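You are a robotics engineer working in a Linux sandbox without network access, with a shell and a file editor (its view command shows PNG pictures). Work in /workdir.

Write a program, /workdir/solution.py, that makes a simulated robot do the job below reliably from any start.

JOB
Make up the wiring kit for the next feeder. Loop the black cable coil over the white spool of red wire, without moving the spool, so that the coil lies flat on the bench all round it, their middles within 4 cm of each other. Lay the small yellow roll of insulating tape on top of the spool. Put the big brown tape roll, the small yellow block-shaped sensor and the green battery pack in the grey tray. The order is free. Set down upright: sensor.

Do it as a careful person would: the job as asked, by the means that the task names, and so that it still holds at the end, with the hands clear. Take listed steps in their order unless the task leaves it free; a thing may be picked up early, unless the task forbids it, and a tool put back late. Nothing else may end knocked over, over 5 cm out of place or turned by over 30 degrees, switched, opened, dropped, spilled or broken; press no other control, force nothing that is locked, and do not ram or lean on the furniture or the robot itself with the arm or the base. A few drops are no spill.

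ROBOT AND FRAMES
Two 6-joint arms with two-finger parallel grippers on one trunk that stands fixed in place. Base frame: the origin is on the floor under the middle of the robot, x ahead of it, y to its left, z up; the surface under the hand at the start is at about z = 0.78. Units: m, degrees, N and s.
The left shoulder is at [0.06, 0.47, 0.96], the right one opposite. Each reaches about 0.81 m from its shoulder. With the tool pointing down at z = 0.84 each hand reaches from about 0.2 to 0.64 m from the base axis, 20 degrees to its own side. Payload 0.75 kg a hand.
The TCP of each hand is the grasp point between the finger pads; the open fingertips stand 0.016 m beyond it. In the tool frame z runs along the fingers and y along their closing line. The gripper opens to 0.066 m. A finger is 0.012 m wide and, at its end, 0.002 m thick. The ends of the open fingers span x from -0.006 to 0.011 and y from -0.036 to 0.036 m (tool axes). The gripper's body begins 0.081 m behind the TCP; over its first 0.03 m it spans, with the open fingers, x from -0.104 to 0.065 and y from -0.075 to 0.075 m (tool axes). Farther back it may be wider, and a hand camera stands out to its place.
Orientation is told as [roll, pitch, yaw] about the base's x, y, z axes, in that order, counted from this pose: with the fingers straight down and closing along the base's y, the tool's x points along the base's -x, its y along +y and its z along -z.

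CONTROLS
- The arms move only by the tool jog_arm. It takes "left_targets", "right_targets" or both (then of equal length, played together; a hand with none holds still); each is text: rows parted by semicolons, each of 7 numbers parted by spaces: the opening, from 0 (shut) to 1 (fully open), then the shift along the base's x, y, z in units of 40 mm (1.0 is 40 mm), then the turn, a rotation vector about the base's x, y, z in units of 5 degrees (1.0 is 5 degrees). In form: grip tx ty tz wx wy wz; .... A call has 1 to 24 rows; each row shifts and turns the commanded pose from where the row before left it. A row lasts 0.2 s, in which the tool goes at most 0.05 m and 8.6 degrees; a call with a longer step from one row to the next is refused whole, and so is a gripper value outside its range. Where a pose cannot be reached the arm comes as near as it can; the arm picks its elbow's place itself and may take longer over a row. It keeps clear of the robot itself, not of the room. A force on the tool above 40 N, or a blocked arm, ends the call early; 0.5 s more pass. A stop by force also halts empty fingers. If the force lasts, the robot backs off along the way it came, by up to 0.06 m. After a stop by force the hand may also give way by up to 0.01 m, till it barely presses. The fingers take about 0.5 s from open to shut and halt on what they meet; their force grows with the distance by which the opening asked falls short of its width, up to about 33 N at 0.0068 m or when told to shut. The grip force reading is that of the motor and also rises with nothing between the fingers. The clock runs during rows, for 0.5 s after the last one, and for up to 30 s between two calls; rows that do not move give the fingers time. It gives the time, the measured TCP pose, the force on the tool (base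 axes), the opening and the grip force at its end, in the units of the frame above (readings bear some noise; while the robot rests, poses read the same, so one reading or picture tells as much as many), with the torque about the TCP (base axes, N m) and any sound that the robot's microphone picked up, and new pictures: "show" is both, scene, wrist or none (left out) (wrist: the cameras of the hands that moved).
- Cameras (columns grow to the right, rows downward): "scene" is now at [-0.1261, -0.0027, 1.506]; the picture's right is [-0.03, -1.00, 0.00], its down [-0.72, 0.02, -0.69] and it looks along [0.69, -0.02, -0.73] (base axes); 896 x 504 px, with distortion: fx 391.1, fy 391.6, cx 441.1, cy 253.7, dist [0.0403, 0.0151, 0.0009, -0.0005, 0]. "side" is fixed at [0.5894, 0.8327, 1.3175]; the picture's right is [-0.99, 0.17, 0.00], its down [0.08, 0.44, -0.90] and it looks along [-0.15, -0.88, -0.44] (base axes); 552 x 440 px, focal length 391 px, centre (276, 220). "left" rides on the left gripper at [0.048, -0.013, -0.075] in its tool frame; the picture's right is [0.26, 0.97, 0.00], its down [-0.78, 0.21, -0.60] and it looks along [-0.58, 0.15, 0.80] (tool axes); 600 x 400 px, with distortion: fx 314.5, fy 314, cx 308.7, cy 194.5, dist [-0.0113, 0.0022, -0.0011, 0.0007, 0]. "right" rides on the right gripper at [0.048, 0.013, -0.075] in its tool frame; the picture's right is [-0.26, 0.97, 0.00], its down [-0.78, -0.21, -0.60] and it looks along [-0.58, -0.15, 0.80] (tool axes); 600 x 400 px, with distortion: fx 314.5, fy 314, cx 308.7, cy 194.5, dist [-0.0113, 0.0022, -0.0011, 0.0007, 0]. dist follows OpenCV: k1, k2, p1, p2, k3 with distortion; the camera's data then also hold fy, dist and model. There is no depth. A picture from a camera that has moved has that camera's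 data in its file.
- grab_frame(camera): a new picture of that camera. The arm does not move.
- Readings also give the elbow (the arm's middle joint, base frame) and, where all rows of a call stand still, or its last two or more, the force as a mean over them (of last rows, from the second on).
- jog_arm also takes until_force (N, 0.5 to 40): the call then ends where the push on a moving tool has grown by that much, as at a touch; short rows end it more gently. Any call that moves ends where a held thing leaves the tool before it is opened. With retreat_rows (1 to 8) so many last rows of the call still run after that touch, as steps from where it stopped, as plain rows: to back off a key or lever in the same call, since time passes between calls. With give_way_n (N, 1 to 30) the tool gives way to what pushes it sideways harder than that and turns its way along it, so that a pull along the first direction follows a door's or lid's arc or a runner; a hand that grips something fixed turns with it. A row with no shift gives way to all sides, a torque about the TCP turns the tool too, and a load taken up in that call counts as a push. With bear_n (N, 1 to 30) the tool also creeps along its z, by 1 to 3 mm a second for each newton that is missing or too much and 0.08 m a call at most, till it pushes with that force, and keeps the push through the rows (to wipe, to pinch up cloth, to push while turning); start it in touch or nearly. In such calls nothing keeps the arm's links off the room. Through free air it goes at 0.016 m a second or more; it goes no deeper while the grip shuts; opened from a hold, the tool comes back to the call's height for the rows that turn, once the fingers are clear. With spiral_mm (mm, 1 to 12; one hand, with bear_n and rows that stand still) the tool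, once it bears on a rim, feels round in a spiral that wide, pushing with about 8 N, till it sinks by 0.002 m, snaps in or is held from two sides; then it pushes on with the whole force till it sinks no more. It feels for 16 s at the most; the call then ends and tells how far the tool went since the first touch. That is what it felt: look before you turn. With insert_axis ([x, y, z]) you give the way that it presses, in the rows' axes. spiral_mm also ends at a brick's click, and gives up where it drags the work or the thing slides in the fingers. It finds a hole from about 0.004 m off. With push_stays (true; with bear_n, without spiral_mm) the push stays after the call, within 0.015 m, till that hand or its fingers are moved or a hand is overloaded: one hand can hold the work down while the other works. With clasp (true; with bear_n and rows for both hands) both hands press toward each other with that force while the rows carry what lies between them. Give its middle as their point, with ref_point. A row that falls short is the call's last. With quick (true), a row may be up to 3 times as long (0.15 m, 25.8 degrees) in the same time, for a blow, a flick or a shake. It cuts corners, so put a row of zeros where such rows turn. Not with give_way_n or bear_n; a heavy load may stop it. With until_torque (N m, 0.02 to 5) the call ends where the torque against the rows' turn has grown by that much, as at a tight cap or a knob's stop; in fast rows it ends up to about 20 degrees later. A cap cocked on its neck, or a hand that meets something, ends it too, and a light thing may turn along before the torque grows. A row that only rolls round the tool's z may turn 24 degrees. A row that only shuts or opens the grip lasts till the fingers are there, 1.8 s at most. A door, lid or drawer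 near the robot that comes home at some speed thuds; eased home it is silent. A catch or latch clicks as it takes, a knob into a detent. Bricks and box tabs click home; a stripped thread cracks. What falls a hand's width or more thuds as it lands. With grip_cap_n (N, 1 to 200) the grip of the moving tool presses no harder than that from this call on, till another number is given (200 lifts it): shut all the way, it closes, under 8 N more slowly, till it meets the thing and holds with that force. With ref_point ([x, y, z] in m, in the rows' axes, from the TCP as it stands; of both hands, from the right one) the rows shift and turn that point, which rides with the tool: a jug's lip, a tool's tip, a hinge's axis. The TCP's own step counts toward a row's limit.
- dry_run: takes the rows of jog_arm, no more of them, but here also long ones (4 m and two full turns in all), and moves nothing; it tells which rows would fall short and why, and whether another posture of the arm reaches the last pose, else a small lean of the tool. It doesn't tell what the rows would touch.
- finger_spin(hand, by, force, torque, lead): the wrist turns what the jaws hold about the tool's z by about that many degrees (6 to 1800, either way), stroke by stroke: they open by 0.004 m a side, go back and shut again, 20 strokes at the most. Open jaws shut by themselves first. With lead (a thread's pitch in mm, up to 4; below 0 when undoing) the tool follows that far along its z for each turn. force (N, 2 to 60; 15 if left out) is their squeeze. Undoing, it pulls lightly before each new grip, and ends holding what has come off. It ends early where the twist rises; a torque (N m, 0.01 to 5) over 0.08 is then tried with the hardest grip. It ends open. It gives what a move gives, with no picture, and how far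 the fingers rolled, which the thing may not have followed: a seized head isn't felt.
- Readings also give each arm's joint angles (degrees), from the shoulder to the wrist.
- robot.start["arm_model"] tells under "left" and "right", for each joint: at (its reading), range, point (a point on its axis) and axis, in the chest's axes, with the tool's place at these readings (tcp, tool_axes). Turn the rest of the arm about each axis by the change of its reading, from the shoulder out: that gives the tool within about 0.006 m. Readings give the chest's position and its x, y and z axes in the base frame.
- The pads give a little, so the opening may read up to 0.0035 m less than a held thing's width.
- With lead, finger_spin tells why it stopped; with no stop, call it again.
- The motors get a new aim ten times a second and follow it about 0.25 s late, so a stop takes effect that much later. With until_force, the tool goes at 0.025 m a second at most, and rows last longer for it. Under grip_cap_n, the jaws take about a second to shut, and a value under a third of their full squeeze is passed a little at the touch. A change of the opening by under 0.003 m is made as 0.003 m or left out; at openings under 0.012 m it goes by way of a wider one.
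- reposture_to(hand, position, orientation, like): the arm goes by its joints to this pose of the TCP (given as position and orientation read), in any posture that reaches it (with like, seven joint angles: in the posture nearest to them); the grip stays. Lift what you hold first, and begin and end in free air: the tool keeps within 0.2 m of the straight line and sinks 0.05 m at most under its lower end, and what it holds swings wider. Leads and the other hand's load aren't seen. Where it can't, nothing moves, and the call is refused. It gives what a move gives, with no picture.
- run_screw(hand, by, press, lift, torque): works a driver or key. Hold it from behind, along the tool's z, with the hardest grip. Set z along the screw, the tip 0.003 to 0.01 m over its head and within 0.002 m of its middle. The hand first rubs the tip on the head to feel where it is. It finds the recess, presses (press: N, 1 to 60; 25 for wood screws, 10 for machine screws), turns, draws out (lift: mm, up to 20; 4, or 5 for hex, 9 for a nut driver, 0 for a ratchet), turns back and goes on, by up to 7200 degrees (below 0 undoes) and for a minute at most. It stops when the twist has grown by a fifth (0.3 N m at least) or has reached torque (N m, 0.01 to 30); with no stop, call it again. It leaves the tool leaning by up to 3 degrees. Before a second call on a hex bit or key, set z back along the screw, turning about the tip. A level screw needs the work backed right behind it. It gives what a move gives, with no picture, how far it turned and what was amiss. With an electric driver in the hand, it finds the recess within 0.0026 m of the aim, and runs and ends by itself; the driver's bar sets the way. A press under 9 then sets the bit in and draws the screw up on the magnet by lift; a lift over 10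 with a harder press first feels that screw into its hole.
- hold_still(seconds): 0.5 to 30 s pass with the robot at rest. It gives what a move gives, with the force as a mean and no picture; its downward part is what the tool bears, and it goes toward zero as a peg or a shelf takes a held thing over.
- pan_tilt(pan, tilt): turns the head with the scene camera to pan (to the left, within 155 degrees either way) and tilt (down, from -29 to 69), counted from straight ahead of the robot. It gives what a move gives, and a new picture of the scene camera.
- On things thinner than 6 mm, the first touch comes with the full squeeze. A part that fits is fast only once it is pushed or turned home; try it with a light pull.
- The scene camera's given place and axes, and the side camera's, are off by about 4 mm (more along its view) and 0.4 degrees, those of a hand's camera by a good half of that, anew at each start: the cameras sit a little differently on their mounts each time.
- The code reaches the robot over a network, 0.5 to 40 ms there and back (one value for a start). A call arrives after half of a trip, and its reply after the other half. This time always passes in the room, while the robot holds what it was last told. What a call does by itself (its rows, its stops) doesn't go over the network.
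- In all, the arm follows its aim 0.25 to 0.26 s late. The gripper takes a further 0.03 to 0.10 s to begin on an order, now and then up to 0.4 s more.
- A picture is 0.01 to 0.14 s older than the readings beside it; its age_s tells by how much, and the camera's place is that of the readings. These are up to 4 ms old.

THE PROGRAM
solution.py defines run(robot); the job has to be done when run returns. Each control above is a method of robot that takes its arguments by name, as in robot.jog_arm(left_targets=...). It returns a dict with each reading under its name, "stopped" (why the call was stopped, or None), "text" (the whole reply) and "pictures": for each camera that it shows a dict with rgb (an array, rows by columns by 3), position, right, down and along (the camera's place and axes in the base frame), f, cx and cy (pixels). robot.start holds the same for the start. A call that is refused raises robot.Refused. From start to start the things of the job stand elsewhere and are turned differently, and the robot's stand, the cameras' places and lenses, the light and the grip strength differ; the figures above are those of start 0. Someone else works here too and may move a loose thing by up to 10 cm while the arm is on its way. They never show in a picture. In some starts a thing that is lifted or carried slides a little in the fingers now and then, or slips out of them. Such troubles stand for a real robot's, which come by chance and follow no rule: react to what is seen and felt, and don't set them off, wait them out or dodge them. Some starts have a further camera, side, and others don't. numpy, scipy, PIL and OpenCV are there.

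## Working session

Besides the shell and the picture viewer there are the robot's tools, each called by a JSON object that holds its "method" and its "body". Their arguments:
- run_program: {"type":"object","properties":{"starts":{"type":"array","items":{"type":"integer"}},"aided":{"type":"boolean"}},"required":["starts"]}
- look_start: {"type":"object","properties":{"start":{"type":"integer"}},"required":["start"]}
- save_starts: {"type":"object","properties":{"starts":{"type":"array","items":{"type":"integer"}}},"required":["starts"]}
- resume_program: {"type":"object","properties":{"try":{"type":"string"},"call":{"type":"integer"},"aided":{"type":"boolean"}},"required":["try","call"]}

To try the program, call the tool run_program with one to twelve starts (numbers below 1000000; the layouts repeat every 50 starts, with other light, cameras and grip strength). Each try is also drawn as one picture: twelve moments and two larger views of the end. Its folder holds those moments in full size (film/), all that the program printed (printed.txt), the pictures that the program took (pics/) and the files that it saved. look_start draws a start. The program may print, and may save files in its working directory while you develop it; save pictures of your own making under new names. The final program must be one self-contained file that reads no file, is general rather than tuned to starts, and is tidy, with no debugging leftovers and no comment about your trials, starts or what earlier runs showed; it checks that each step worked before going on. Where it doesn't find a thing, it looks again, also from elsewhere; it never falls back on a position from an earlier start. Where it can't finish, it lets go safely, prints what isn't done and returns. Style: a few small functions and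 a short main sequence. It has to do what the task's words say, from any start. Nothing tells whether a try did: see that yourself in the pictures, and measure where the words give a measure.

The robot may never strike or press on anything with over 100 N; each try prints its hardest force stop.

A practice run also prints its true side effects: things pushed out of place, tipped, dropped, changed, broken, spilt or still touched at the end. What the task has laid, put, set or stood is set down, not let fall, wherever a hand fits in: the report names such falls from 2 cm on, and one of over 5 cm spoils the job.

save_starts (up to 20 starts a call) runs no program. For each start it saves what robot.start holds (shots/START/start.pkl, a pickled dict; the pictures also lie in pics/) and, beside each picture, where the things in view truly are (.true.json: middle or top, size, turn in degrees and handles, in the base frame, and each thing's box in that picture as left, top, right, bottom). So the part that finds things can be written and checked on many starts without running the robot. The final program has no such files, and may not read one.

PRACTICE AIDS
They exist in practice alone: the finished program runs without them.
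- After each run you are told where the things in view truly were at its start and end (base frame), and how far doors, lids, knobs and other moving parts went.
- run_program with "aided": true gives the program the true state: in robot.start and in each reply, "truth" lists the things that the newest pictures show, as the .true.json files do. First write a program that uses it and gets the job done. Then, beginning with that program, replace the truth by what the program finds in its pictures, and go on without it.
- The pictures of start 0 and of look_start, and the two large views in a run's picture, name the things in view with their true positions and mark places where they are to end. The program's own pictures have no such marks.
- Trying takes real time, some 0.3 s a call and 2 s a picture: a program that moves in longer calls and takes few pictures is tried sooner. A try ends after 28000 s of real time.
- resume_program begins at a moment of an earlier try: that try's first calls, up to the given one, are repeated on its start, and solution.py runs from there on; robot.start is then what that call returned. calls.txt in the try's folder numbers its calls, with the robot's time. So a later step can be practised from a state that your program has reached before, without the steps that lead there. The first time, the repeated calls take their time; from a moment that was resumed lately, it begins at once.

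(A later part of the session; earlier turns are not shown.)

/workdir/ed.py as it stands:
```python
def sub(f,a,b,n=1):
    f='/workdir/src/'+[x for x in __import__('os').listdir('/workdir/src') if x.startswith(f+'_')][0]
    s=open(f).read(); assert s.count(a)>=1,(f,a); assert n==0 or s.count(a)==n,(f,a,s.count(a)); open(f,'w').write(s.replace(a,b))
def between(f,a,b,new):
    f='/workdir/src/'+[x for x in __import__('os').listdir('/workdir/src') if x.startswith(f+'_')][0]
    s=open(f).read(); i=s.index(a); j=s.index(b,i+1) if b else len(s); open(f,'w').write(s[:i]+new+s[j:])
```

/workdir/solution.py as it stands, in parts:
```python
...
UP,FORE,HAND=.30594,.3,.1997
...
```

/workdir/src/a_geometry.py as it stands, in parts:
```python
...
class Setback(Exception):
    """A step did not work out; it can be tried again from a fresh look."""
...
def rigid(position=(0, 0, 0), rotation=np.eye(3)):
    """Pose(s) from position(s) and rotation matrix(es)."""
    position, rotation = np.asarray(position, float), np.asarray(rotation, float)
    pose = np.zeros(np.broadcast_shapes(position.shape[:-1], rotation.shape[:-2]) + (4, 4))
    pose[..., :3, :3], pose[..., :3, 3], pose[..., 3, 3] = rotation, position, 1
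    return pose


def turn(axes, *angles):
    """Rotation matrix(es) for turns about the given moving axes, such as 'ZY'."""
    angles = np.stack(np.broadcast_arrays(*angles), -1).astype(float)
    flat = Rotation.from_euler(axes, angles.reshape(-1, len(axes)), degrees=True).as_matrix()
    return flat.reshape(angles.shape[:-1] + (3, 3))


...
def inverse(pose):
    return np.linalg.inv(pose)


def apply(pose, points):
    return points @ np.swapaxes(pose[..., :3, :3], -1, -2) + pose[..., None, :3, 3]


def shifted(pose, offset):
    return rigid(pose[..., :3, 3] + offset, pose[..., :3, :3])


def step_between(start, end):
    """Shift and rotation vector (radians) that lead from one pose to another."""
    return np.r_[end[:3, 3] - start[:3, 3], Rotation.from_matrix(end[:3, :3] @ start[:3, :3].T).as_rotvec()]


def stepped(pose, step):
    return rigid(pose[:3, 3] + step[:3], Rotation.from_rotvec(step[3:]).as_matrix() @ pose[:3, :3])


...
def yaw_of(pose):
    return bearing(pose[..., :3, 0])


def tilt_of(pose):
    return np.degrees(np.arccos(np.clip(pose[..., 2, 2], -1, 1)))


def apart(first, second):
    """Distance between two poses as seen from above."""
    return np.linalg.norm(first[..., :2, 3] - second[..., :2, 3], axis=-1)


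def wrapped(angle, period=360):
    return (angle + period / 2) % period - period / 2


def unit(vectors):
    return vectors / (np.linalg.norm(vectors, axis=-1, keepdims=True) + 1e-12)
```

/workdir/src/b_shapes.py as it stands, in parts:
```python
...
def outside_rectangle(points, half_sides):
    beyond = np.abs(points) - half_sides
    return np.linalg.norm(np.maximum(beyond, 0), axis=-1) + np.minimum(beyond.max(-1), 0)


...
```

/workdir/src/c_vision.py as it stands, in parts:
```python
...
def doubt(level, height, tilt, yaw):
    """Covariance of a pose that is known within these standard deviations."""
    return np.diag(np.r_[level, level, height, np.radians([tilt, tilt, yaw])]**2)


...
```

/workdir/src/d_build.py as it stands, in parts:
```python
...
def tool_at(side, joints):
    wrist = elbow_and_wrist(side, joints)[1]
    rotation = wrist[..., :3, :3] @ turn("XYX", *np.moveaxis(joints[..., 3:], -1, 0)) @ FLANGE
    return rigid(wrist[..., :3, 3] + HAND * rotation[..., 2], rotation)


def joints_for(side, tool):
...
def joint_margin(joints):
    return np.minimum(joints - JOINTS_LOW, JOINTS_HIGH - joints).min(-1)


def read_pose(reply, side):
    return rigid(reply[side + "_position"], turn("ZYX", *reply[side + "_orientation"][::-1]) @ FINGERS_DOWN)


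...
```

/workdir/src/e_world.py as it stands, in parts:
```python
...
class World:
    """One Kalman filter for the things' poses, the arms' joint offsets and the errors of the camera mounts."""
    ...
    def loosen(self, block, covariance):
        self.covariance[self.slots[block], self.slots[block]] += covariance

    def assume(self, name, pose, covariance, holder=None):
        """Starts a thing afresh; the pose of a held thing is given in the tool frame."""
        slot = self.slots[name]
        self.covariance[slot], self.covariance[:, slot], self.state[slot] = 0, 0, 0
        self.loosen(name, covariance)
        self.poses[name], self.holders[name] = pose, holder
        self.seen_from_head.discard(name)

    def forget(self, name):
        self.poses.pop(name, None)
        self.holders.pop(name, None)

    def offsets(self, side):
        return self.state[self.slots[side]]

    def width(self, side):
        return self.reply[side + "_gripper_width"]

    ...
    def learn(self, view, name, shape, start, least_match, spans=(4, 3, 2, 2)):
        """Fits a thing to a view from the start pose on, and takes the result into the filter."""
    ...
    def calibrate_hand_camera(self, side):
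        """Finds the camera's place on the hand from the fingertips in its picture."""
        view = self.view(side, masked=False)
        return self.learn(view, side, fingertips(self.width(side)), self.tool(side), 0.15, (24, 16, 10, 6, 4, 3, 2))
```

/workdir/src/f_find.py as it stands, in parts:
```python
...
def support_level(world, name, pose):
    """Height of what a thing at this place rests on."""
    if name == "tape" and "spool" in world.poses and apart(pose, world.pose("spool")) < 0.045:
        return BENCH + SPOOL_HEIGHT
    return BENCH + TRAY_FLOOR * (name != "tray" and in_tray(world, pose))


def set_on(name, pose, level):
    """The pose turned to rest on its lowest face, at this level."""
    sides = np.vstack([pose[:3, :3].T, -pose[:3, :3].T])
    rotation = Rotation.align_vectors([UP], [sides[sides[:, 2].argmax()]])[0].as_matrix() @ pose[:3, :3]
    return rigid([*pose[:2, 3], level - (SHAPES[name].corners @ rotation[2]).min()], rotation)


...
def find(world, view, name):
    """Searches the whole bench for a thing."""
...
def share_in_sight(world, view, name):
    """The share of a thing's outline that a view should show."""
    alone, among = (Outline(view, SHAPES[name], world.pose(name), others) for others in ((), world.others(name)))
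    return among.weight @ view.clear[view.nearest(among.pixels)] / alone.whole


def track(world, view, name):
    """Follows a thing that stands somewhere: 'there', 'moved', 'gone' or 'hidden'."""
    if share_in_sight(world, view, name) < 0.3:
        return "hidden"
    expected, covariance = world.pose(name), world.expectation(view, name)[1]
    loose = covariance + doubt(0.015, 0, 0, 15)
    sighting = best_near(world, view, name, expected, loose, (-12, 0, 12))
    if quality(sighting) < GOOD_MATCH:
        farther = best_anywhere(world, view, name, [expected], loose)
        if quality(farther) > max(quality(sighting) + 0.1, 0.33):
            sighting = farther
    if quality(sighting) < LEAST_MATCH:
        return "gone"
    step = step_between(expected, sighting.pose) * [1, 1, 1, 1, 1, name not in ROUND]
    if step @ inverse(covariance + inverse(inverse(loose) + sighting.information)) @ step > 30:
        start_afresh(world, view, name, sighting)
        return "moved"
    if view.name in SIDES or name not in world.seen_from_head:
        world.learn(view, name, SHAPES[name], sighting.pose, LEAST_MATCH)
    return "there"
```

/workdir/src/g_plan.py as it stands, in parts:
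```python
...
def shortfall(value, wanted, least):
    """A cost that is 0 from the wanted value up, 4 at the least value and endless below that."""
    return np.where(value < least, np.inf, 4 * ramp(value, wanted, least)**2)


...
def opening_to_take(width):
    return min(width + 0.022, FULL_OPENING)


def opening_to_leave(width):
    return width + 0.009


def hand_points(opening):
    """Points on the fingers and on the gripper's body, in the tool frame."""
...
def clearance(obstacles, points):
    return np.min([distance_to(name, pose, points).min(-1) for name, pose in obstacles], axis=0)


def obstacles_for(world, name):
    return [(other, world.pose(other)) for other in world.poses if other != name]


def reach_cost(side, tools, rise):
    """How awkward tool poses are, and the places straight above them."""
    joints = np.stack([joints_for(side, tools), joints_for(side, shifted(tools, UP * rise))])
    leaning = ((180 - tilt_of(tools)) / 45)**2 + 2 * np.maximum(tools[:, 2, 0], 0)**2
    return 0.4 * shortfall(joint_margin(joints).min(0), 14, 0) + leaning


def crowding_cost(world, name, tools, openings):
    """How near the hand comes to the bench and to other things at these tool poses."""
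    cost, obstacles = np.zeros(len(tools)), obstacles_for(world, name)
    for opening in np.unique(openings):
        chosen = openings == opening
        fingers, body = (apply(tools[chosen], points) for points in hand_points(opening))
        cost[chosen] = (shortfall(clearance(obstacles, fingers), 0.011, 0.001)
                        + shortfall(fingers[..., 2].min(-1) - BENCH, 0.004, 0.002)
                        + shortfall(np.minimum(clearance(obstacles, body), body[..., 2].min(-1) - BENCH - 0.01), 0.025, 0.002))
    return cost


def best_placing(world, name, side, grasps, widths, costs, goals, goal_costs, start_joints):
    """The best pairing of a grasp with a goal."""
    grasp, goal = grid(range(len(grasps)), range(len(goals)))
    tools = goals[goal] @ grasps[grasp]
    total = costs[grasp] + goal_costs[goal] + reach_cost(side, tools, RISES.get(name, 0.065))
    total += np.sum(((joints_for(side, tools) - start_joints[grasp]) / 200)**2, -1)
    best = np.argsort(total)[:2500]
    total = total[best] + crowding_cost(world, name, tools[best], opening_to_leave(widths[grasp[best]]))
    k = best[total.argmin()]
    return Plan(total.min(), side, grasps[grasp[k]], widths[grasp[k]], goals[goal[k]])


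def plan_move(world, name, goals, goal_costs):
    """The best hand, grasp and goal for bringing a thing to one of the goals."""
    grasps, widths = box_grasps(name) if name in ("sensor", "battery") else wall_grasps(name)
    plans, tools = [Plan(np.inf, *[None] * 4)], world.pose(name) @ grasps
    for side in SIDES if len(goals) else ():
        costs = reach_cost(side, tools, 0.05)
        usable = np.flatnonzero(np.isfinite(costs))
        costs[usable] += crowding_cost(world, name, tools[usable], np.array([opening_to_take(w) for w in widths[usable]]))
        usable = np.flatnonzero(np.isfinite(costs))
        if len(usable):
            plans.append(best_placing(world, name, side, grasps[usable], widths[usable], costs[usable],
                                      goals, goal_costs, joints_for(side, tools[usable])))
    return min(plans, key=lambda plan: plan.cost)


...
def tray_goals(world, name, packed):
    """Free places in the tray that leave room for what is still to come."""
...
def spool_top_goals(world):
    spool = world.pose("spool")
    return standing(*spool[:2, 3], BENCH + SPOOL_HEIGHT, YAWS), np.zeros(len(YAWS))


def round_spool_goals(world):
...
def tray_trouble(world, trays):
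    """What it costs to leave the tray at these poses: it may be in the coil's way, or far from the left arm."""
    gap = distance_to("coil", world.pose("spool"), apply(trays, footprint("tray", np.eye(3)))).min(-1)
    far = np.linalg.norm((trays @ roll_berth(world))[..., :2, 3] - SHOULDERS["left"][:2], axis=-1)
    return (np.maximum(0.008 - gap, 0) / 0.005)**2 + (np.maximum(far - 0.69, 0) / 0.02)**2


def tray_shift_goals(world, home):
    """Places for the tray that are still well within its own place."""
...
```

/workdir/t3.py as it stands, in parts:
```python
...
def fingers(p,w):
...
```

```bash
cd /workdir; df -h . | tail -1; cat > src/h_arm.py <<'E'
# ---------------------------------------------------------------- moving

FRICTION = np.array([0.1, 0.8, 0.35, 0.1, 0.15, 0.05])
LONGEST_REACH, TRAVEL_HEIGHT = 0.598, BENCH + 0.11
PARKED = {"left": rigid([0.3, 0.55, 1.06], turn("Z", 10) @ FINGERS_DOWN),
          "right": rigid([0.3, -0.55, 1.06], turn("Z", -10) @ FINGERS_DOWN)}


def within_reach(side, tool):
    """The pose, drawn toward the shoulder if need be."""
    wrist = tool[:3, 3] - HAND * tool[:3, 2] - SHOULDERS[side]
    excess = np.hypot(*wrist[:2]) - np.sqrt(LONGEST_REACH**2 - wrist[2]**2)
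    return shifted(tool, -max(excess, 0) * unit(wrist * [1, 1, 0]))


class Arm:
    """Moves one hand to true poses, making up for the joints' offsets, softness and friction."""

    def __init__(self, robot, world, side):
        self.robot, self.world, self.side = robot, world, side
        self.grip, self.slack, self.parked = min(world.width(side) / FULL_OPENING, 1), np.zeros(6), False

    @property
    def tool(self):
        return self.world.tool(self.side)

    @property
    def load(self):
        return next((name for name, holder in self.world.holders.items() if holder == self.side), None)

    def points(self):
        """Points of the hand and of what it holds, in the tool frame."""
        load = [apply(inverse(self.tool) @ self.world.pose(self.load), SHAPES[self.load].corners)] if self.load else []
        return np.vstack([*hand_points(self.world.width(self.side)), *load])

    def send(self, steps, **options):
        rows = [" ".join(f"{value:.4f}" for value in (self.grip, *step[:3] / 0.04, *np.degrees(step[3:]) / 5)) for step in steps]
        for first in range(0, len(rows), 24):
            reply = self.robot.jog_arm(**{self.side + "_targets": ";".join(rows[first:first + 24])}, **options)
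            self.world.reply = reply
            if reply["stopped"]:
                raise Setback(f"the {self.side} arm stopped: {reply['stopped']}")

    def set_opening(self, opening):
        self.grip = min(opening / FULL_OPENING, 1)
        self.send(np.zeros((3, 6)))

    def take_pictures(self):
        self.send(np.zeros((1, 6)), show="both")

    def follow(self, path, pace=0.028):
        """Runs through a list of true joint angles, easing in and out, at pace metres a row at most."""
        now = joints_for(self.side, read_pose(self.world.reply, self.side))
        path = np.vstack([now, np.clip(path - self.world.offsets(self.side), JOINTS_LOW - 8, JOINTS_HIGH + 5)])
        tools = tool_at(self.side, path)
        steps = np.array([step_between(*pair) for pair in zip(tools, tools[1:])])
        effort = np.r_[0, np.cumsum(np.max([np.linalg.norm(steps[:, :3], axis=1) / pace, np.linalg.norm(steps[:, 3:], axis=1) / 0.1,
                                            np.abs(np.diff(path, axis=0)).max(1) / 7], 0))]
        speeds = np.ones(int(effort[-1] + 2.2))
        speeds[[0, -1]] = 0.4
        marks = np.cumsum(speeds) / speeds.sum() * effort[-1]
        aims = [tool_at(self.side, now + FRICTION * self.slack)]
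        for joints in np.column_stack([np.interp(marks, effort, angles) for angles in path.T]):
            self.slack, now = np.clip(self.slack + (joints - now) / 0.25, -1, 1), joints
            aims.append(tool_at(self.side, joints + FRICTION * self.slack))
        self.parked = False
        self.send([step_between(*pair) for pair in zip(aims, aims[1:])] + [np.zeros(6)])

    def line(self, start, end):
        step = step_between(start, end)
        return np.array([joints_for(self.side, within_reach(self.side, stepped(start, step * k))) for k in np.linspace(0, 1, 9)[1:]])

    def miss(self, goal):
        """How far the hand is from a pose, with a degree counted as 2 mm."""
        step = step_between(self.tool, within_reach(self.side, goal))
        return max(np.linalg.norm(step[:3]), np.degrees(np.linalg.norm(step[3:])) * 0.002)

    def move(self, goal, tolerance=0.002, pace=0.015, tries=5):
        """Goes straight to a pose, and corrects until it is there."""
        for _ in range(tries):
            if self.miss(goal) > tolerance:
                self.follow(self.line(self.tool, goal), pace)

    def raised(self, tool):
        return within_reach(self.side, shifted(tool, UP * max(TRAVEL_HEIGHT - apply(tool, self.points())[:, 2].min(), 0)))

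    def travel(self, goal, tolerance=0.004):
        """Goes up, over everything on the bench and down to a pose."""
        if self.miss(goal) > 0.03:
            self.move(self.raised(self.tool), 0.012, tries=3)
            start, end, points = self.tool, self.raised(goal), self.points()
            path = np.linspace(joints_for(self.side, start), joints_for(self.side, end), 25)
            for _ in range(3):
                tools = tool_at(self.side, path)
                rise = np.maximum(np.linspace(start[2, 3], end[2, 3], len(path)) - tools[:, 2, 3],
                                  TRAVEL_HEIGHT - apply(tools, points)[..., 2].min(1))
                path[:, :3] = [joints_for(self.side, within_reach(self.side, shifted(tool, UP * up)))[:3] for tool, up in zip(tools, rise)]
            self.follow(path[1:])
        self.move(goal, tolerance)

    def park(self):
        if not self.parked:
            self.travel(PARKED[self.side], 0.05)
            self.parked = True


E
cat > src/i_job.py <<'E'
# ---------------------------------------------------------------- handling

def look(arm):
    """Brings all things up to date from the hand's and the head's picture; tells what was seen of each."""
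    world, news = arm.world, {}
    arm.take_pictures()
    if arm.load:
        world.loosen(arm.load, grip_doubt(world.poses[arm.load], 0.4))
    for camera in (arm.side, "scene"):
        view = world.view(camera)
        for name in [name for name in SEARCH_ORDER if name in world.poses]:
            seen = track_held(world, view, name) if world.holders[name] else track(world, view, name)
            news[name] = max(seen, news.get(name, seen), key=("hidden", "gone", "there", "moved").index)
    return news


def confirm(arm, name, allowed=("there",)):
    seen = look(arm)[name]
    if seen not in allowed:
        if seen != "moved":
            arm.world.forget(name)
        raise Setback(f"the {name} is not where it was ({seen})")


def clear_of_things(arm, tool):
    """The pose, raised until the hand is well clear of everything."""
    obstacles, points = obstacles_for(arm.world, arm.load), arm.points()
    while clearance(obstacles, apply(tool, points)) < 0.018:
        tool = shifted(tool, UP * 0.005)
    return tool


def pick_up(arm, name, plan):
    world = arm.world

    def grasp():
        return world.pose(name) @ plan.grasp

    arm.set_opening(opening_to_take(plan.width))
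    arm.travel(clear_of_things(arm, viewpoint(grasp(), 0.11)), 0.01)
    confirm(arm, name)
    arm.move(clear_of_things(arm, viewpoint(grasp(), 0.05)), 0.005)
    confirm(arm, name)
    arm.move(shifted(grasp(), UP * depth_in(name, world.pose(name), grasp(), 0.012)), pace=0.01)
    arm.move(grasp(), pace=0.008, tries=2)
    confirm(arm, name, ("there", "hidden", "gone"))
    arm.move(grasp(), tries=3)
    off = step_between(np.eye(4), inverse(grasp()) @ arm.tool)
    if np.linalg.norm(off[:3]) > 0.007:
        raise Setback(f"the fingers did not get round the {name}")
    arm.set_opening(0)
    if not -0.007 < world.width(arm.side) - plan.width < 0.006:
        arm.set_opening(opening_to_take(plan.width))
        raise Setback(f"the fingers did not close on the {name}")
    held = inverse(plan.grasp @ stepped(np.eye(4), off * [1, 0, 1, 0, 1, 0]))
    world.assume(name, held, grip_doubt(held, 1), arm.side)
    world.loosen(arm.side, np.diag([0.05, 0.15, 0.15, 0.3, 0.3, 0.3])**2)


def depth_in(name, pose, tool, margin):
    """How far the hand has to rise for the fingertips to be over a thing by a margin."""
    return apply(pose, SHAPES[name].corners)[:, 2].max() + margin - apply(tool, hand_points(FULL_OPENING)[0])[:, 2].min()


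def plan_placing(arm, goals, costs):
    grasp = inverse(inverse(arm.tool) @ arm.world.pose(arm.load))
    plan = best_placing(arm.world, arm.load, arm.side, grasp[None], np.array([arm.world.width(arm.side)]), np.zeros(1),
                        goals, costs, joints_for(arm.side, arm.tool)[None])
    return plan


def carry(arm, goals_for):
    """Brings the load over one of its goals, and returns the tool pose that sets it down there."""
    name = arm.load
    arm.move(shifted(arm.tool, UP * 0.05), 0.01, tries=3)
    for attempt in range(4):
        look(arm)
        plan = plan_placing(arm, *goals_for())
        if not np.isfinite(plan.cost):
            raise Setback(f"no way to set the {name} down")
        hover = shifted(plan.goal @ plan.grasp, UP * RISES.get(name, 0.065))
        if attempt and arm.miss(hover) < 0.02:
            break
        arm.travel(hover)
    arm.move(hover)
    return plan.goal


def lower(arm, goal):
    """Lowers the load to its goal, and on until it rests."""
    name, world = arm.load, arm.world

    def tool():
        return goal @ inverse(world.pose(name)) @ arm.tool

    arm.move(shifted(tool(), UP * RISES.get(name, 0.065) * 0.55), pace=0.01, tries=2)
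    arm.move(shifted(tool(), UP * 0.012), pace=0.01, tries=2)
    look(arm)
    arm.move(shifted(tool(), UP * 0.004), pace=0.005, tries=2)
    for _ in range(6):
        before = arm.tool
        arm.follow(arm.line(before, shifted(before, -UP * 0.004)), 0.003)
        if before[2, 3] - arm.tool[2, 3] < 0.0015 and arm.tool[2, 3] < tool()[2, 3] + 0.004:
            break


def let_go(arm):
    name, world = arm.load, arm.world
    pose, tool = world.pose(name), arm.tool
    arm.set_opening(opening_to_leave(world.width(arm.side) + 0.001))
    world.assume(name, set_on(name, pose, support_level(world, name, pose)), doubt(0.004, 0.0005, 0.3, 0.1 if name in ROUND else 4))
    arm.move(shifted(tool, UP * depth_in(name, pose, tool, 0.02)), 0.008, 0.01, 4)
    arm.set_opening(FULL_OPENING)
    arm.move(clear_of_things(arm, viewpoint(tool, 0.1)), 0.015, tries=2)
    confirm(arm, name, ("there", "moved"))


# ---------------------------------------------------------------- the job

KIT = ("battery", "sensor", "roll")


def packed_things(world):
    def inside(name):
        points = apply(inverse(world.pose("tray")) @ world.pose(name), SHAPES[name].corners)
        return outside_rectangle(points[:, :2], TRAY_INSIDE).max() < 0.003
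    return [name for name in KIT if name in world.poses and not world.holders[name] and inside(name)]


def not_done(world):
    spool, left = world.pose("spool"), [name for name in KIT if name not in packed_things(world)]
    if apart(world.pose("tape"), spool) > 0.02 or world.pose("tape")[2, 3] < BENCH + 0.05:
        left.append("tape")
    if apart(world.pose("coil"), spool) > 0.025:
        left.append("coil")
    return left


def goals_for(world, name):
    if name in KIT:
        return tray_goals(world, name, packed_things(world))
    return spool_top_goals(world) if name == "tape" else round_spool_goals(world)


def survey(robot, world, arms):
    for arm in arms.values():
        arm.park()
    world.reply = robot.pan_tilt(pan=0, tilt=50)
    view = world.view("scene")
    for name in SEARCH_ORDER:
        if name in world.poses and track(world, view, name) == "gone":
            world.forget(name)
        if name not in world.poses:
            find(world, view, name)


def bring(arms, name, plan, goals):
    arm = arms[plan.side]
    for other in arms.values():
        if other is not arm:
            other.park()
    pick_up(arm, name, plan)
    if name == "tray":
        arm.move(shifted(plan.goal @ inverse(arm.world.pose(name)) @ arm.tool, UP * 0.003), 0.003, 0.008, 3)
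    else:
        lower(arm, carry(arm, goals))
    let_go(arm)


def run(robot):
    world = World(robot.start)
    arms = {side: Arm(robot, world, side) for side in SIDES}
    for side in SIDES:
        world.calibrate_hand_camera(side)
    survey(robot, world, arms)
    home = world.pose("tray")
    for _ in range(10):
        try:
            if not not_done(world):
                break
            if tray_trouble(world, world.pose("tray")) > 1.5 and apart(home, world.pose("tray")) < 0.006 and not packed_things(world):
                bring(arms, "tray", plan_move(world, "tray", *tray_shift_goals(world, home)), None)
                continue
            name = not_done(world)[0]
            bring(arms, name, plan_move(world, name, *goals_for(world, name)), lambda: goals_for(world, name))
        except Setback as setback:
            print(setback)
            if any(world.holders.values()):
                break
            if len(world.poses) < len(SHAPES):
                survey(robot, world, arms)
    survey(robot, world, arms)
    print("not done:", not_done(world))
E
python3 - <<'E'
from ed import *
sub('f','''    return "there"

''','''    return "there"


def grip_doubt(held, scale):
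    """Covariance of a thing in the fingers: it slides along the pads and pivots between them."""
    lever = np.eye(6)
    lever[:3, 3:] = np.cross(np.eye(3), held[:3, 3]).T
    return lever @ np.diag(np.r_[0.002, 0.0007, 0.002, np.radians([2.5, 3, 2.5])] * scale)**2 @ lever.T


def track_held(world, view, name):
    """Follows a thing in the fingers."""
    if share_in_sight(world, view, name) < 0.15:
        return "hidden"
    spans = (5, 4, 3, 2, 2) if view.name == "scene" else (20, 14, 10, 7, 5, 3, 2, 2)
    return "there" if world.learn(view, name, SHAPES[name], world.pose(name), 0.2, spans).match >= 0.2 else "gone"

''')
between('g','def reach_cost','def crowding_cost','''def viewpoint(tools, distance):
    """Back along the fingers, from where the hand's camera shows what they are about to take."""
    return shifted(tools, tools[..., :3, 0] * 0.008 - tools[..., :3, 2] * distance)


def reach_cost(side, tools, *others):
    """How awkward tool poses are, together with the other poses that go with them."""
    leaning = ((180 - tilt_of(tools)) / 45)**2 + 2 * np.maximum(tools[:, 2, 0], 0)**2
    return leaning + 0.4 * shortfall(joint_margin(joints_for(side, np.stack([tools, *others]))).min(0), 14, 0)


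''')
sub('g','reach_cost(side, tools, RISES.get(name, 0.065))','reach_cost(side, tools, shifted(tools, UP * RISES.get(name, 0.065)))')
sub('g','reach_cost(side, tools, 0.05)','reach_cost(side, tools, shifted(tools, UP * 0.05), viewpoint(tools, 0.11))')
E
cat > src/z_dev.py <<'E'


# ================= development logger
import sys, pickle, time, traceback, copy
NAMES={'coil':'tied cable coil','spool':'wire spool','tape':'insulating tape','roll':'tape roll','sensor':'new photo sensor','battery':'driver battery','tray':'parts tray','stamp':'rubber stamp'}
LOG=[]; CALLS=[0]; _out=[None]
def say(*a): print(*a,file=_out[0],flush=True)
def _truth(world,name):
    a=[t for t in world.reply.get('truth',[]) if t['name']==NAMES[name] and 'centre' in t]
    return a[0] if a else None
def _err(world,name):
    a=_truth(world,name)
    if not a or name not in world.poses: return ''
    p=world.pose(name); c=apply(p,np.array([[0,0,BULKS[name][4]/2]]))[0]; e=np.round((c-a['centre'])*1000).astype(int)
    return f"e({e[0]},{e[1]},{e[2]}"+('' if name in ROUND else f",{wrapped(yaw_of(p)-a['yaw'],180):.0f}d")+(f" tilt {tilt_of(p):.0f}/{a['tilt']}" if a['tilt'] or tilt_of(p)>1.5 else '')+')'
_line=[]
def _wrap(fn,after=None,before=None):
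    def g(*a,**k):
        if before: before(*a,**k)
        r=fn(*a,**k)
        if after: after(r,*a,**k)
        return r
    return g
_q=[0,0]
def _note(r,*a): _q[:]=r.match,r.shown
best_near=_wrap(best_near,_note); World.learn=_wrap(World.learn,_note)
def _tr(r,world,view,name):
    if r!='hidden': _line.append(f"{name[:4]}@{view.name[0]}{'*' if world.holders.get(name) else ''}:{'' if r=='there' else r if isinstance(r,str) else 'found'}{_q[0]:.2f}/{_q[1]:.1f}"+(_err(world,name) if view.name!='scene' or r!='there' or world.holders.get(name) else ''))
track=_wrap(track,_tr); track_held=_wrap(track_held,_tr); find=_wrap(find,_tr)
def _snap(world):
    return {k:(v if k=='reply' else copy.deepcopy(v)) for k,v in world.__dict__.items()}
def _flush(tag,world):
    say(f"  L{len(LOG)} c{CALLS[0]} t{world.reply['time']:.0f} {tag}",' '.join(_line)); _line.clear(); LOG.append((_pre[0],_snap(world)))
_pre=[None]
Arm.take_pictures=_wrap(Arm.take_pictures,lambda r,arm:_pre.__setitem__(0,_snap(arm.world)))
look=_wrap(look,lambda r,arm:_flush(arm.side[0],arm.world))
survey=_wrap(survey,lambda r,robot,world,*a:_flush('survey',world),lambda robot,world,*a:_pre.__setitem__(0,_snap(world)))
def _pl(p,world,name,*a):
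    if np.isfinite(p.cost):
        t=p.goal@p.grasp; say(f'PLAN {name} {p.side} cost {p.cost:.1f} tilt {(180-tilt_of(t))*-np.sign(t[2,0]):.0f} w {p.width:.3f} q',joints_for(p.side,t).round(),'goal',p.goal[:3,3].round(3))
    else: say('PLAN',name,'none')
plan_move=_wrap(plan_move,_pl)
def _mv(r,arm,goal,tolerance=.002,*a,**k):
    if arm.miss(goal)>tolerance*1.5 or VERBOSE:
        s=step_between(within_reach(arm.side,goal),arm.tool); say(f'    move c{CALLS[0]} tol {tolerance} miss',(s[:3]*1000).round(1),np.degrees(s[3:]).round(1),'F',arm.world.reply[arm.side+'_contact_force'])
VERBOSE=False
Arm.move=_wrap(Arm.move,_mv)
Arm.set_opening=_wrap(Arm.set_opening,lambda r,arm,o:say(f'    shut c{CALLS[0]} width',arm.world.width(arm.side),arm.world.reply[arm.side+'_grasp_force']) if o==0 else None)
let_go=_wrap(let_go,None,lambda arm:say(f'    let go c{CALLS[0]} {arm.load} lowest {1000*(apply(arm.world.pose(arm.load),SHAPES[arm.load].corners)[:,2].min()-support_level(arm.world,arm.load,arm.world.pose(arm.load))):.1f} tilt {tilt_of(arm.world.pose(arm.load)):.1f} F',arm.world.reply[arm.side+'_contact_force'],arm.world.width(arm.side)))
class _Robot:
    def __init__(self,robot): self.r=robot; self.start=robot.start; self.Refused=robot.Refused
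    def __getattr__(self,k):
        def f(**a):
            CALLS[0]+=1; r=getattr(self.r,k)(**a)
            if r.get('stopped') or any(w in r.get('text','') for w in ('short','thud','sound')): say('    !!',CALLS[0],r.get('stopped'),[l for l in r['text'].split('\n') if any(w in l for w in ('short','thud','sound'))])
            return r
        return f
_run=run
def run(robot):
    _out[0]=sys.stdout=open('out.txt','w'); t=time.process_time()
    try: _run(_Robot(robot))
    except Exception: say(traceback.format_exc())
    say('cpu',round(time.process_time()-t),'calls',CALLS[0],'looks',len(LOG))
    for pair in LOG:
        for d in pair:
            for p in d['reply'].get('pictures',{}).values():
                if isinstance(p['rgb'],np.ndarray) and p['rgb'].ndim==3: p['rgb']=cv2.imencode('.png',p['rgb'])[1]
    pickle.dump(LOG,open('log.pkl','wb'))
E
cat > mk.sh <<'E'
#!/bin/bash
cd /workdir
if [ "$1" = final ]; then cat src/[a-y]_*.py > solution.py; else cat src/[a-z]_*.py > solution.py; fi
python3 -m py_compile solution.py && git add -A >/dev/null && git -c user.name=a -c user.email=a@b commit -qm "step" ; wc -l solution.py
E
chmod +x mk.sh; ./mk.sh
```

```text
/dev/vda        252G  1.8G   80G   3% /
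1272 solution.py./mk.sh: line 4: git: command not found
```

{"method": "run_program", "body": {"starts": [1], "aided": true}}

```text
start 1: the program ran to its end; ended at 304 s after 153 calls; force stops 0; side effects: coil is still touched; coil does not stay where it was left; picture: runs/006_start1/film.png
truly, at the start (base frame, m): tied cable coil middle [0.4, -0.396, 0.805], turned 83.0 degrees; assembly bench near end top [0.6, -0.25, 0.78], turned -180.0 degrees; insulating tape middle [0.29, -0.211, 0.789], turned -74.0 degrees; wire spool middle [0.413, -0.185, 0.812], turned -180.0 degrees; tape roll middle [0.374, 0.096, 0.804], turned -17.0 degrees; parts tray top [0.522, 0.098, 0.784], turned 90.0 degrees; new photo sensor middle [0.219, 0.253, 0.797], turned -131.0 degrees; driver battery middle [0.265, 0.33, 0.804], turned -176.0 degrees; parts tray middle [0.522, 0.098, 0.795], turned 90.0 degrees; rubber stamp middle [0.4, 0.4, 0.819], turned -180.0 degrees; pliers middle [0.649, 0.308, 0.788], turned 180.0 degrees
truly, at the end (base frame, m): tied cable coil middle [0.433, -0.192, 0.884], turned 105.0 degrees; assembly bench near end top [0.6, -0.25, 0.78], turned -180.0 degrees; insulating tape middle [0.387, -0.065, 0.789], turned 94.0 degrees; wire spool middle [0.413, -0.185, 0.812], turned 180.0 degrees; tape roll middle [0.527, 0.061, 0.807], turned -20.0 degrees; parts tray top [0.522, 0.098, 0.784], turned 90.0 degrees; new photo sensor middle [0.559, 0.153, 0.8], turned -90.0 degrees; driver battery middle [0.497, 0.141, 0.807], turned -177.0 degrees; ink pad middle [0.36, 0.57, 0.788], turned -180.0 degrees; rubber stamp middle [0.4, 0.4, 0.819], turned -180.0 degrees; test feeder plug middle [0.4, -0.65, 0.828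], turned -180.0 degrees; parts tray middle [0.522, 0.098, 0.795], turned 90.0 degrees; test feeder cord middle [0.644, -0.627, 0.79]; test record pad middle [0.62, 0.59, 0.783], turned -180.0 degrees
truly, parts that move: test feeder outfeed shaft turns from 0 (shut) to 360 (open) degrees: 0 at the start, 0 to 0 on the way, 0 at the end; test feeder outfeed shaft turns from 0 (shut) to 360 (open) degrees: 0 at the start, 0 to 0 on the way, 0 at the end; test feeder outfeed shaft turns from 0 (shut) to 360 (open) degrees: 0 at the start, 0 to 0 on the way, 0 at the end; test feeder outfeed shaft turns from 0 (shut) to 360 (open) degrees: 0 at the start, 0 to 0 on the way, 0 at the end; test feeder gate slides from 0 (shut) to 8 (open) mm: 3.7 at the start, 3.7 to 3.7 on the way, 3.7 at the end; test feeder outfeed shaft turns from 0 (shut) to 360 (open) degrees: 0 at the start, 0 to 0 on the way, 0 at the end
```

```bash
cd /workdir; cut -c1-330 runs/006_start1/out.txt; cat > mk.sh <<'E'
#!/bin/bash
cd /workdir
if [ "$1" = final ]; then cat src/[a-y]_*.py > solution.py; else cat src/[a-z]_*.py > solution.py; fi
python3 -m py_compile solution.py; mkdir -p hist; tar czf hist/$(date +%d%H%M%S).tgz src/*.py; wc -l solution.py
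E
wc -l src/*
```

```text
  L0 c3 t10 survey spoo@s:found0.64/1.0e(-9,0,0) coil@s:found0.69/1.0e(-10,1,-1) roll@s:found0.79/1.0e(-7,-1,0) tape@s:found0.66/1.0e(-8,1,1) tray@s:found0.54/1.0 stam@s:found0.69/1.0e(-5,-1,-5,1d) batt@s:found0.60/1.0e(-6,-3,0,6d) sens@s:found0.47/1.0e(-5,-1,1,0d)
PLAN battery left cost 2.0 tilt 0 w 0.045 q [-37.  34.  55.  -0.  69. 148.] goal [0.49  0.147 0.784]
  L1 c7 t32 l batt@l:0.76/0.7e(-5,-3,0,4d) sens@l:0.73/0.9e(-3,0,1,0d) spoo@s:0.64/1.0 coil@s:0.63/1.0 roll@s:0.79/1.0 tape@s:0.66/1.0 tray@s:0.56/1.0 batt@s:0.60/1.0 sens@s:0.48/1.0
  L2 c9 t36 l batt@l:0.71/0.9e(-2,0,0,2d) sens@l:0.79/0.5e(-1,0,1,0d) spoo@s:0.63/1.0 coil@s:0.66/1.0 roll@s:0.80/1.0 tape@s:0.67/1.0 tray@s:0.56/1.0 batt@s:0.61/0.8 sens@s:0.50/1.0
  L3 c13 t42 l batt@l:0.76/0.8e(-1,0,0,1d) spoo@s:0.63/1.0 coil@s:0.65/1.0 roll@s:0.80/1.0 tape@s:0.67/1.0 tray@s:0.57/1.0 batt@s:0.46/0.4 sens@s:0.46/1.0
    shut c14 width 0.0447 21.0
  L4 c16 t47 l batt@l*:0.76/0.6e(0,0,0,1d) spoo@s:0.64/1.0 coil@s:0.64/1.0 roll@s:0.78/1.0 tape@s:0.66/1.0 tray@s:0.56/1.0 batt@s*:0.73/0.4e(0,0,0,1d) sens@s:0.46/1.0
  L5 c20 t56 l roll@l:0.70/0.7e(-1,0,0) batt@l*:0.69/0.6e(1,0,1,-0d) spoo@s:0.64/1.0 coil@s:0.64/1.0 roll@s:0.81/1.0 tape@s:0.66/1.0 tray@s:0.58/0.9 stam@s:0.69/1.0 batt@s*:0.60/0.5e(1,-1,0,-0d) sens@s:0.47/1.0
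  L6 c26 t65 l roll@l:0.86/0.5e(1,-1,0) batt@l*:0.66/0.6e(2,-1,0,0d) spoo@s:0.64/1.0 coil@s:0.65/1.0 roll@s:0.81/1.0 tape@s:0.66/1.0 tray@s:0.61/0.7 stam@s:0.70/1.0 batt@s*:0.60/0.4e(2,-1,0,0d) sens@s:0.47/1.0
    let go c30 battery lowest -1.3 tilt 0.6 F [2.6, -3.1, 11.1] 0.0447
  L7 c36 t81 l roll@l:0.85/1.0e(1,-1,0) tray@l:0.88/0.3e(0,-3,0,-0d) batt@l:0.74/0.7e(1,-2,1,-0d) sens@l:0.73/0.3e(2,0,1,-1d) spoo@s:0.63/1.0 coil@s:0.62/1.0 roll@s:0.80/1.0 tape@s:0.66/1.0 tray@s:0.55/0.9 stam@s:0.68/1.0 batt@s:0.45/1.0 sens@s:0.47/1.0
PLAN sensor left cost 0.7 tilt 8 w 0.040 q [-34.  23.  36.   4.  71. -35.] goal [0.559 0.147 0.784]
  L8 c41 t93 l roll@l:0.62/1.0e(1,-1,0) tray@l:0.50/1.0e(1,-3,0,-0d) stam@l:0.56/0.4e(7,0,-5,1d) batt@l:0.55/1.0e(2,-2,1,-0d) sens@l:0.75/1.0e(3,0,1,-1d) spoo@s:0.63/1.0 coil@s:0.69/1.0 roll@s:0.80/1.0 tape@s:0.66/1.0 tray@s:0.54/1.0 batt@s:0.46/1.0 sens@s:0.52/0.7
  L9 c43 t98 l roll@l:0.43/1.0e(2,-2,1) tray@l:0.52/0.8e(1,-4,0,-0d) batt@l:0.47/0.8e(2,-2,1,-0d) sens@l:0.76/1.0e(3,0,1,-1d) spoo@s:0.63/1.0 coil@s:0.65/1.0 roll@s:0.80/1.0 tape@s:0.67/1.0 tray@s:0.55/1.0 batt@s:0.46/1.0
    move c46 tol 0.002 miss [1.  0.9 4. ] [ 0.  -0.2 -0.1] F [0.3, -1.8, 7.1]
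  L10 c47 t105 l roll@l:0.63/0.6e(2,-2,1) tray@l:0.73/0.3e(1,-3,0,-0d) sens@l:0.64/1.0e(3,0,1,-0d) spoo@s:0.63/1.0 coil@s:0.68/1.0 roll@s:0.80/1.0 tape@s:0.66/1.0 tray@s:0.55/1.0 batt@s:0.22/1.0
    move c50 tol 0.002 miss [0.4 1.7 3.2] [ 0.2 -0.1 -0.1] F [-1.0, -1.0, 4.9]
    shut c51 width 0.039 21.1
  L11 c53 t115 l roll@l:0.42/0.6e(2,-2,0) tray@l:0.56/0.7e(1,-3,0,-0d) batt@l:0.56/1.0e(2,-2,1,-0d) sens@l*:0.66/0.7e(3,1,1,-0d) spoo@s:0.63/1.0 coil@s:0.63/1.0 roll@s:0.80/1.0 tape@s:0.66/1.0 tray@s:0.55/1.0 batt@s:0.45/1.0
  L12 c57 t126 l sens@l*:0.59/0.7e(3,-3,1,1d tilt 0/1) spoo@s:0.63/1.0 coil@s:0.66/1.0 roll@s:0.81/1.0 tape@s:0.66/1.0 tray@s:0.56/1.0 stam@s:0.71/1.0 batt@s:0.47/1.0 sens@s*:0.50/0.3e(3,-3,1,1d tilt 0/1)
    move c62 tol 0.002 miss [ 0.2 -0.8  5.3] [-0.3 -0.3  0.2] F [-23.7, 15.6, -2.6]
  L13 c64 t136 l sens@l*:0.63/0.7e(2,-3,2,-1d tilt 0/1) spoo@s:0.63/1.0 coil@s:0.63/1.0 roll@s:0.81/1.0 tape@s:0.66/1.0 tray@s:0.55/0.8 stam@s:0.69/0.9 batt@s:0.49/0.9
    let go c68 sensor lowest 0.6 tilt 0.5 F [-14.6, 8.9, 5.8] 0.039
  L14 c74 t151 l sens@l:0.81/1.0e(3,-4,2,-0d) spoo@s:0.63/1.0 coil@s:0.63/1.0 roll@s:0.81/1.0 tape@s:0.66/1.0 tray@s:0.52/1.0 stam@s:0.69/1.0 batt@s:0.47/1.0 sens@s:0.51/1.0
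PLAN roll left cost 0.5 tilt 10 w 0.013 q [-42.  25.  38.  -8.  71.  51.] goal [0.527 0.058 0.784]
  L15 c77 t160 l spoo@l:0.64/1.0e(-2,-2,0) coil@l:0.46/1.0e(-4,-2,-1) roll@l:0.80/0.8e(2,-2,0) tape@l:0.74/0.5e(-1,-1,1) batt@l:0.64/0.3e(2,-3,0,-0d) spoo@s:0.63/1.0 coil@s:0.65/1.0 roll@s:0.81/0.9 tape@s:0.66/1.0 tray@s:0.60/0.5 stam@s:0.70/1.0
  L16 c80 t166 l spoo@l:0.63/1.0e(-2,-2,0) coil@l:0.41/0.5e(-4,-3,-1) roll@l:0.80/0.8e(1,-2,0) tape@l:0.76/0.4e(-2,-1,1) spoo@s:0.63/1.0 coil@s:0.64/1.0 roll@s:0.85/0.5 tape@s:0.66/1.0 tray@s:0.62/0.4 stam@s:0.70/1.0
  L17 c83 t172 l spoo@l:0.78/0.4e(-2,-3,0) roll@l:0.60/0.5e(1,-2,0) tape@l:0.79/0.4e(-2,-1,1) spoo@s:0.63/1.0 coil@s:0.66/1.0 tape@s:0.66/1.0 tray@s:0.58/0.3 stam@s:0.67/0.9
    shut c84 width 0.0112 20.9
  L18 c86 t177 l roll@l*:0.69/0.3e(1,-2,0) spoo@s:0.63/1.0 coil@s:0.66/1.0 roll@s*:0.84/0.2e(1,-2,0) tape@s:0.65/1.0 tray@s:0.56/0.4 stam@s:0.69/1.0
  L19 c92 t187 l roll@l*:0.73/0.3e(2,-4,0) spoo@s:0.63/1.0 coil@s:0.67/1.0 roll@s*:0.77/0.3e(2,-3,0) tape@s:0.66/1.0 tray@s:0.58/0.8 stam@s:0.67/0.7 batt@s:0.42/0.7
  L20 c96 t193 l roll@l*:0.69/0.3e(1,-4,0) spoo@s:0.64/1.0 coil@s:0.64/1.0 roll@s*:0.80/0.2e(1,-4,0) tape@s:0.66/1.0 tray@s:0.67/0.7 stam@s:0.66/0.6
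    let go c100 roll lowest -1.7 tilt 0.7 F [8.6, -6.1, 10.6] 0.0112
  L21 c106 t208 l spoo@l:0.66/0.8e(-2,-3,0) coil@l:0.54/0.9e(-4,-3,-1) roll@l:0.80/0.8e(1,-3,1) spoo@s:0.63/1.0 coil@s:0.65/1.0 roll@s:0.76/0.8 tape@s:0.66/1.0 tray@s:0.65/0.8 stam@s:0.69/1.0 batt@s:0.54/0.8
PLAN tape right cost 1.5 tilt -0 w 0.014 q [  41.   51.   77.    0.   64. -139.] goal [ 0.411 -0.188  0.844]
  L22 c111 t226 r tape@r:0.83/1.0e(-2,-1,1) coil@s:0.64/0.6 roll@s:0.76/1.0 tape@s:0.64/1.0 tray@s:0.54/1.0 stam@s:0.67/1.0 batt@s:0.60/1.0 sens@s:0.49/1.0
  L23 c113 t230 r tape@r:0.87/0.8e(-1,-1,1) coil@s:0.71/0.5 roll@s:0.76/1.0 tape@s:0.61/0.6 tray@s:0.54/1.0 stam@s:0.68/1.0 batt@s:0.58/1.0 sens@s:0.49/1.0
  L24 c116 t235 r tape@r:0.83/0.8e(0,-1,1) coil@s:0.65/0.4 roll@s:0.75/1.0 tray@s:0.56/1.0 stam@s:0.68/1.0 batt@s:0.58/1.0 sens@s:0.48/1.0
    shut c117 width 0.013 20.8
  L25 c119 t240 r tape@r*:0.83/0.6e(0,-1,-1 tilt 1/1) coil@s:0.66/0.4 roll@s:0.76/1.0 tape@s*:gone0.11/0.1e(0,-1,-1 tilt 1/1) tray@s:0.53/1.0 stam@s:0.66/1.0 batt@s:0.60/1.0 sens@s:0.47/1.0
  L26 c123 t246 r tape@r*:0.62/0.6e(0,0,-1 tilt 0/1) spoo@s:0.57/1.0 coil@s:0.69/1.0 roll@s:0.76/1.0 tape@s*:0.57/0.4e(0,0,-1 tilt 0/1) tray@s:0.54/1.0 stam@s:0.67/1.0 batt@s:0.59/1.0 sens@s:0.48/1.0
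  L27 c126 t251 r spoo@r:0.57/0.5e(1,-1,0) tape@r*:0.66/0.6e(1,-1,0 tilt 0/1) spoo@s:0.56/0.9 coil@s:0.67/1.0 roll@s:0.76/1.0 tape@s*:0.52/0.4e(1,-1,0 tilt 0/1) tray@s:0.54/1.0 stam@s:0.69/1.0 batt@s:0.60/1.0 sens@s:0.49/1.0
    let go c129 tape lowest -0.6 tilt 0.2 F [8.1, 6.1, 16.5] 0.013
  L28 c134 t263 r spoo@r:0.84/0.6e(1,-1,0) tape@r:0.70/1.0e(1,-1,1) spoo@s:0.55/1.0 coil@s:0.67/1.0 roll@s:0.76/1.0 tape@s:0.56/1.0 tray@s:0.56/1.0 stam@s:0.68/1.0 batt@s:0.61/1.0 sens@s:0.47/1.0
PLAN coil right cost 1.4 tilt -0 w 0.050 q [ 24.  61. 109.  21.  34.  23.] goal [ 0.414 -0.186  0.78 ]
  L29 c139 t280 r coil@r:0.66/0.3e(0,0,-1) spoo@s:0.55/1.0 coil@s:0.67/1.0 roll@s:0.76/1.0 tape@s:0.57/1.0 tray@s:0.55/1.0 stam@s:0.69/1.0 batt@s:0.59/1.0 sens@s:0.49/1.0
  L30 c141 t284 r spoo@s:0.55/1.0 coil@s:0.62/0.9 roll@s:0.76/1.0 tape@s:0.56/1.0 tray@s:0.55/1.0 stam@s:0.67/1.0 batt@s:0.61/1.0 sens@s:0.48/1.0
  L31 c145 t291 r spoo@s:0.55/1.0 coil@s:0.66/0.7 roll@s:0.75/1.0 tape@s:0.56/1.0 tray@s:0.54/1.0 stam@s:0.67/1.0 batt@s:0.59/1.0 sens@s:0.48/1.0
    shut c147 width 0.05 21.1
  L32 c149 t297 r spoo@s:0.55/1.0 coil@s*:0.40/0.7e(-11,12,19 tilt 2/14) roll@s:0.77/1.0 tape@s:0.56/1.0 tray@s:0.55/1.0 stam@s:0.71/1.0 batt@s:0.60/1.0 sens@s:0.48/1.0
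  L33 c153 t304 r tape@r:gone0.03/0.6e(27,-121,65 tilt 0/180) spoo@s:0.56/1.0 coil@s*:0.32/0.8e(-16,3,20 tilt 1/13) roll@s:0.76/1.0 tape@s:moved0.69/1.0e(1,0,1 tilt 0/180) tray@s:0.55/1.0 stam@s:0.71/1.0 batt@s:0.61/1.0 sens@s:0.49/1.0
Traceback (most recent call last):
  File "solution.py", line 1265, in run
    try: _run(_Robot(robot))
         ~~~~^^^^^^^^^^^^^^^
  File "solution.py", line 1196, in run
    bring(arms, name, plan_move(world, name, *goals_for(world, name)), lambda: goals_for(world, name))
    ~~~~~^^^^^^^^^^^^^^^^^^^^^^^^^^^^^^^^^^^^^^^^^^^^^^^^^^^^^^^^^^^^^^^^^^^^^^^^^^^^^^^^^^^^^^^^^^^^^
  File "solution.py", line 1177, in bring
    lower(arm, carry(arm, goals))
               ~~~~~^^^^^^^^^^^^
  File "solution.py", line 1089, in carry
    plan = plan_placing(arm, *goals_for())
  File "solution.py", line 1078, in plan_placing
    plan = best_placing(arm.world, arm.load, arm.side, grasp[None], np.array([arm.world.width(arm.side)]), np.zeros(1),
  File "solution.py", line 816, in best_placing
    tools = goals[goal] @ grasps[grasp]
            ~~~~~^^^^^^
IndexError: arrays used as indices must be of integer (or boolean) type

cpu 67 calls 153 looks 34
   88 src/a_geometry.py
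  126 src/b_shapes.py
  198 src/c_vision.py
   73 src/d_build.py
  108 src/e_world.py
   55 src/exp2.py
  111 src/f_find.py
  201 src/g_plan.py
  106 src/h_arm.py
  193 src/i_job.py
   24 src/kin0.py
   68 src/z_dev.py
 1351 total
```

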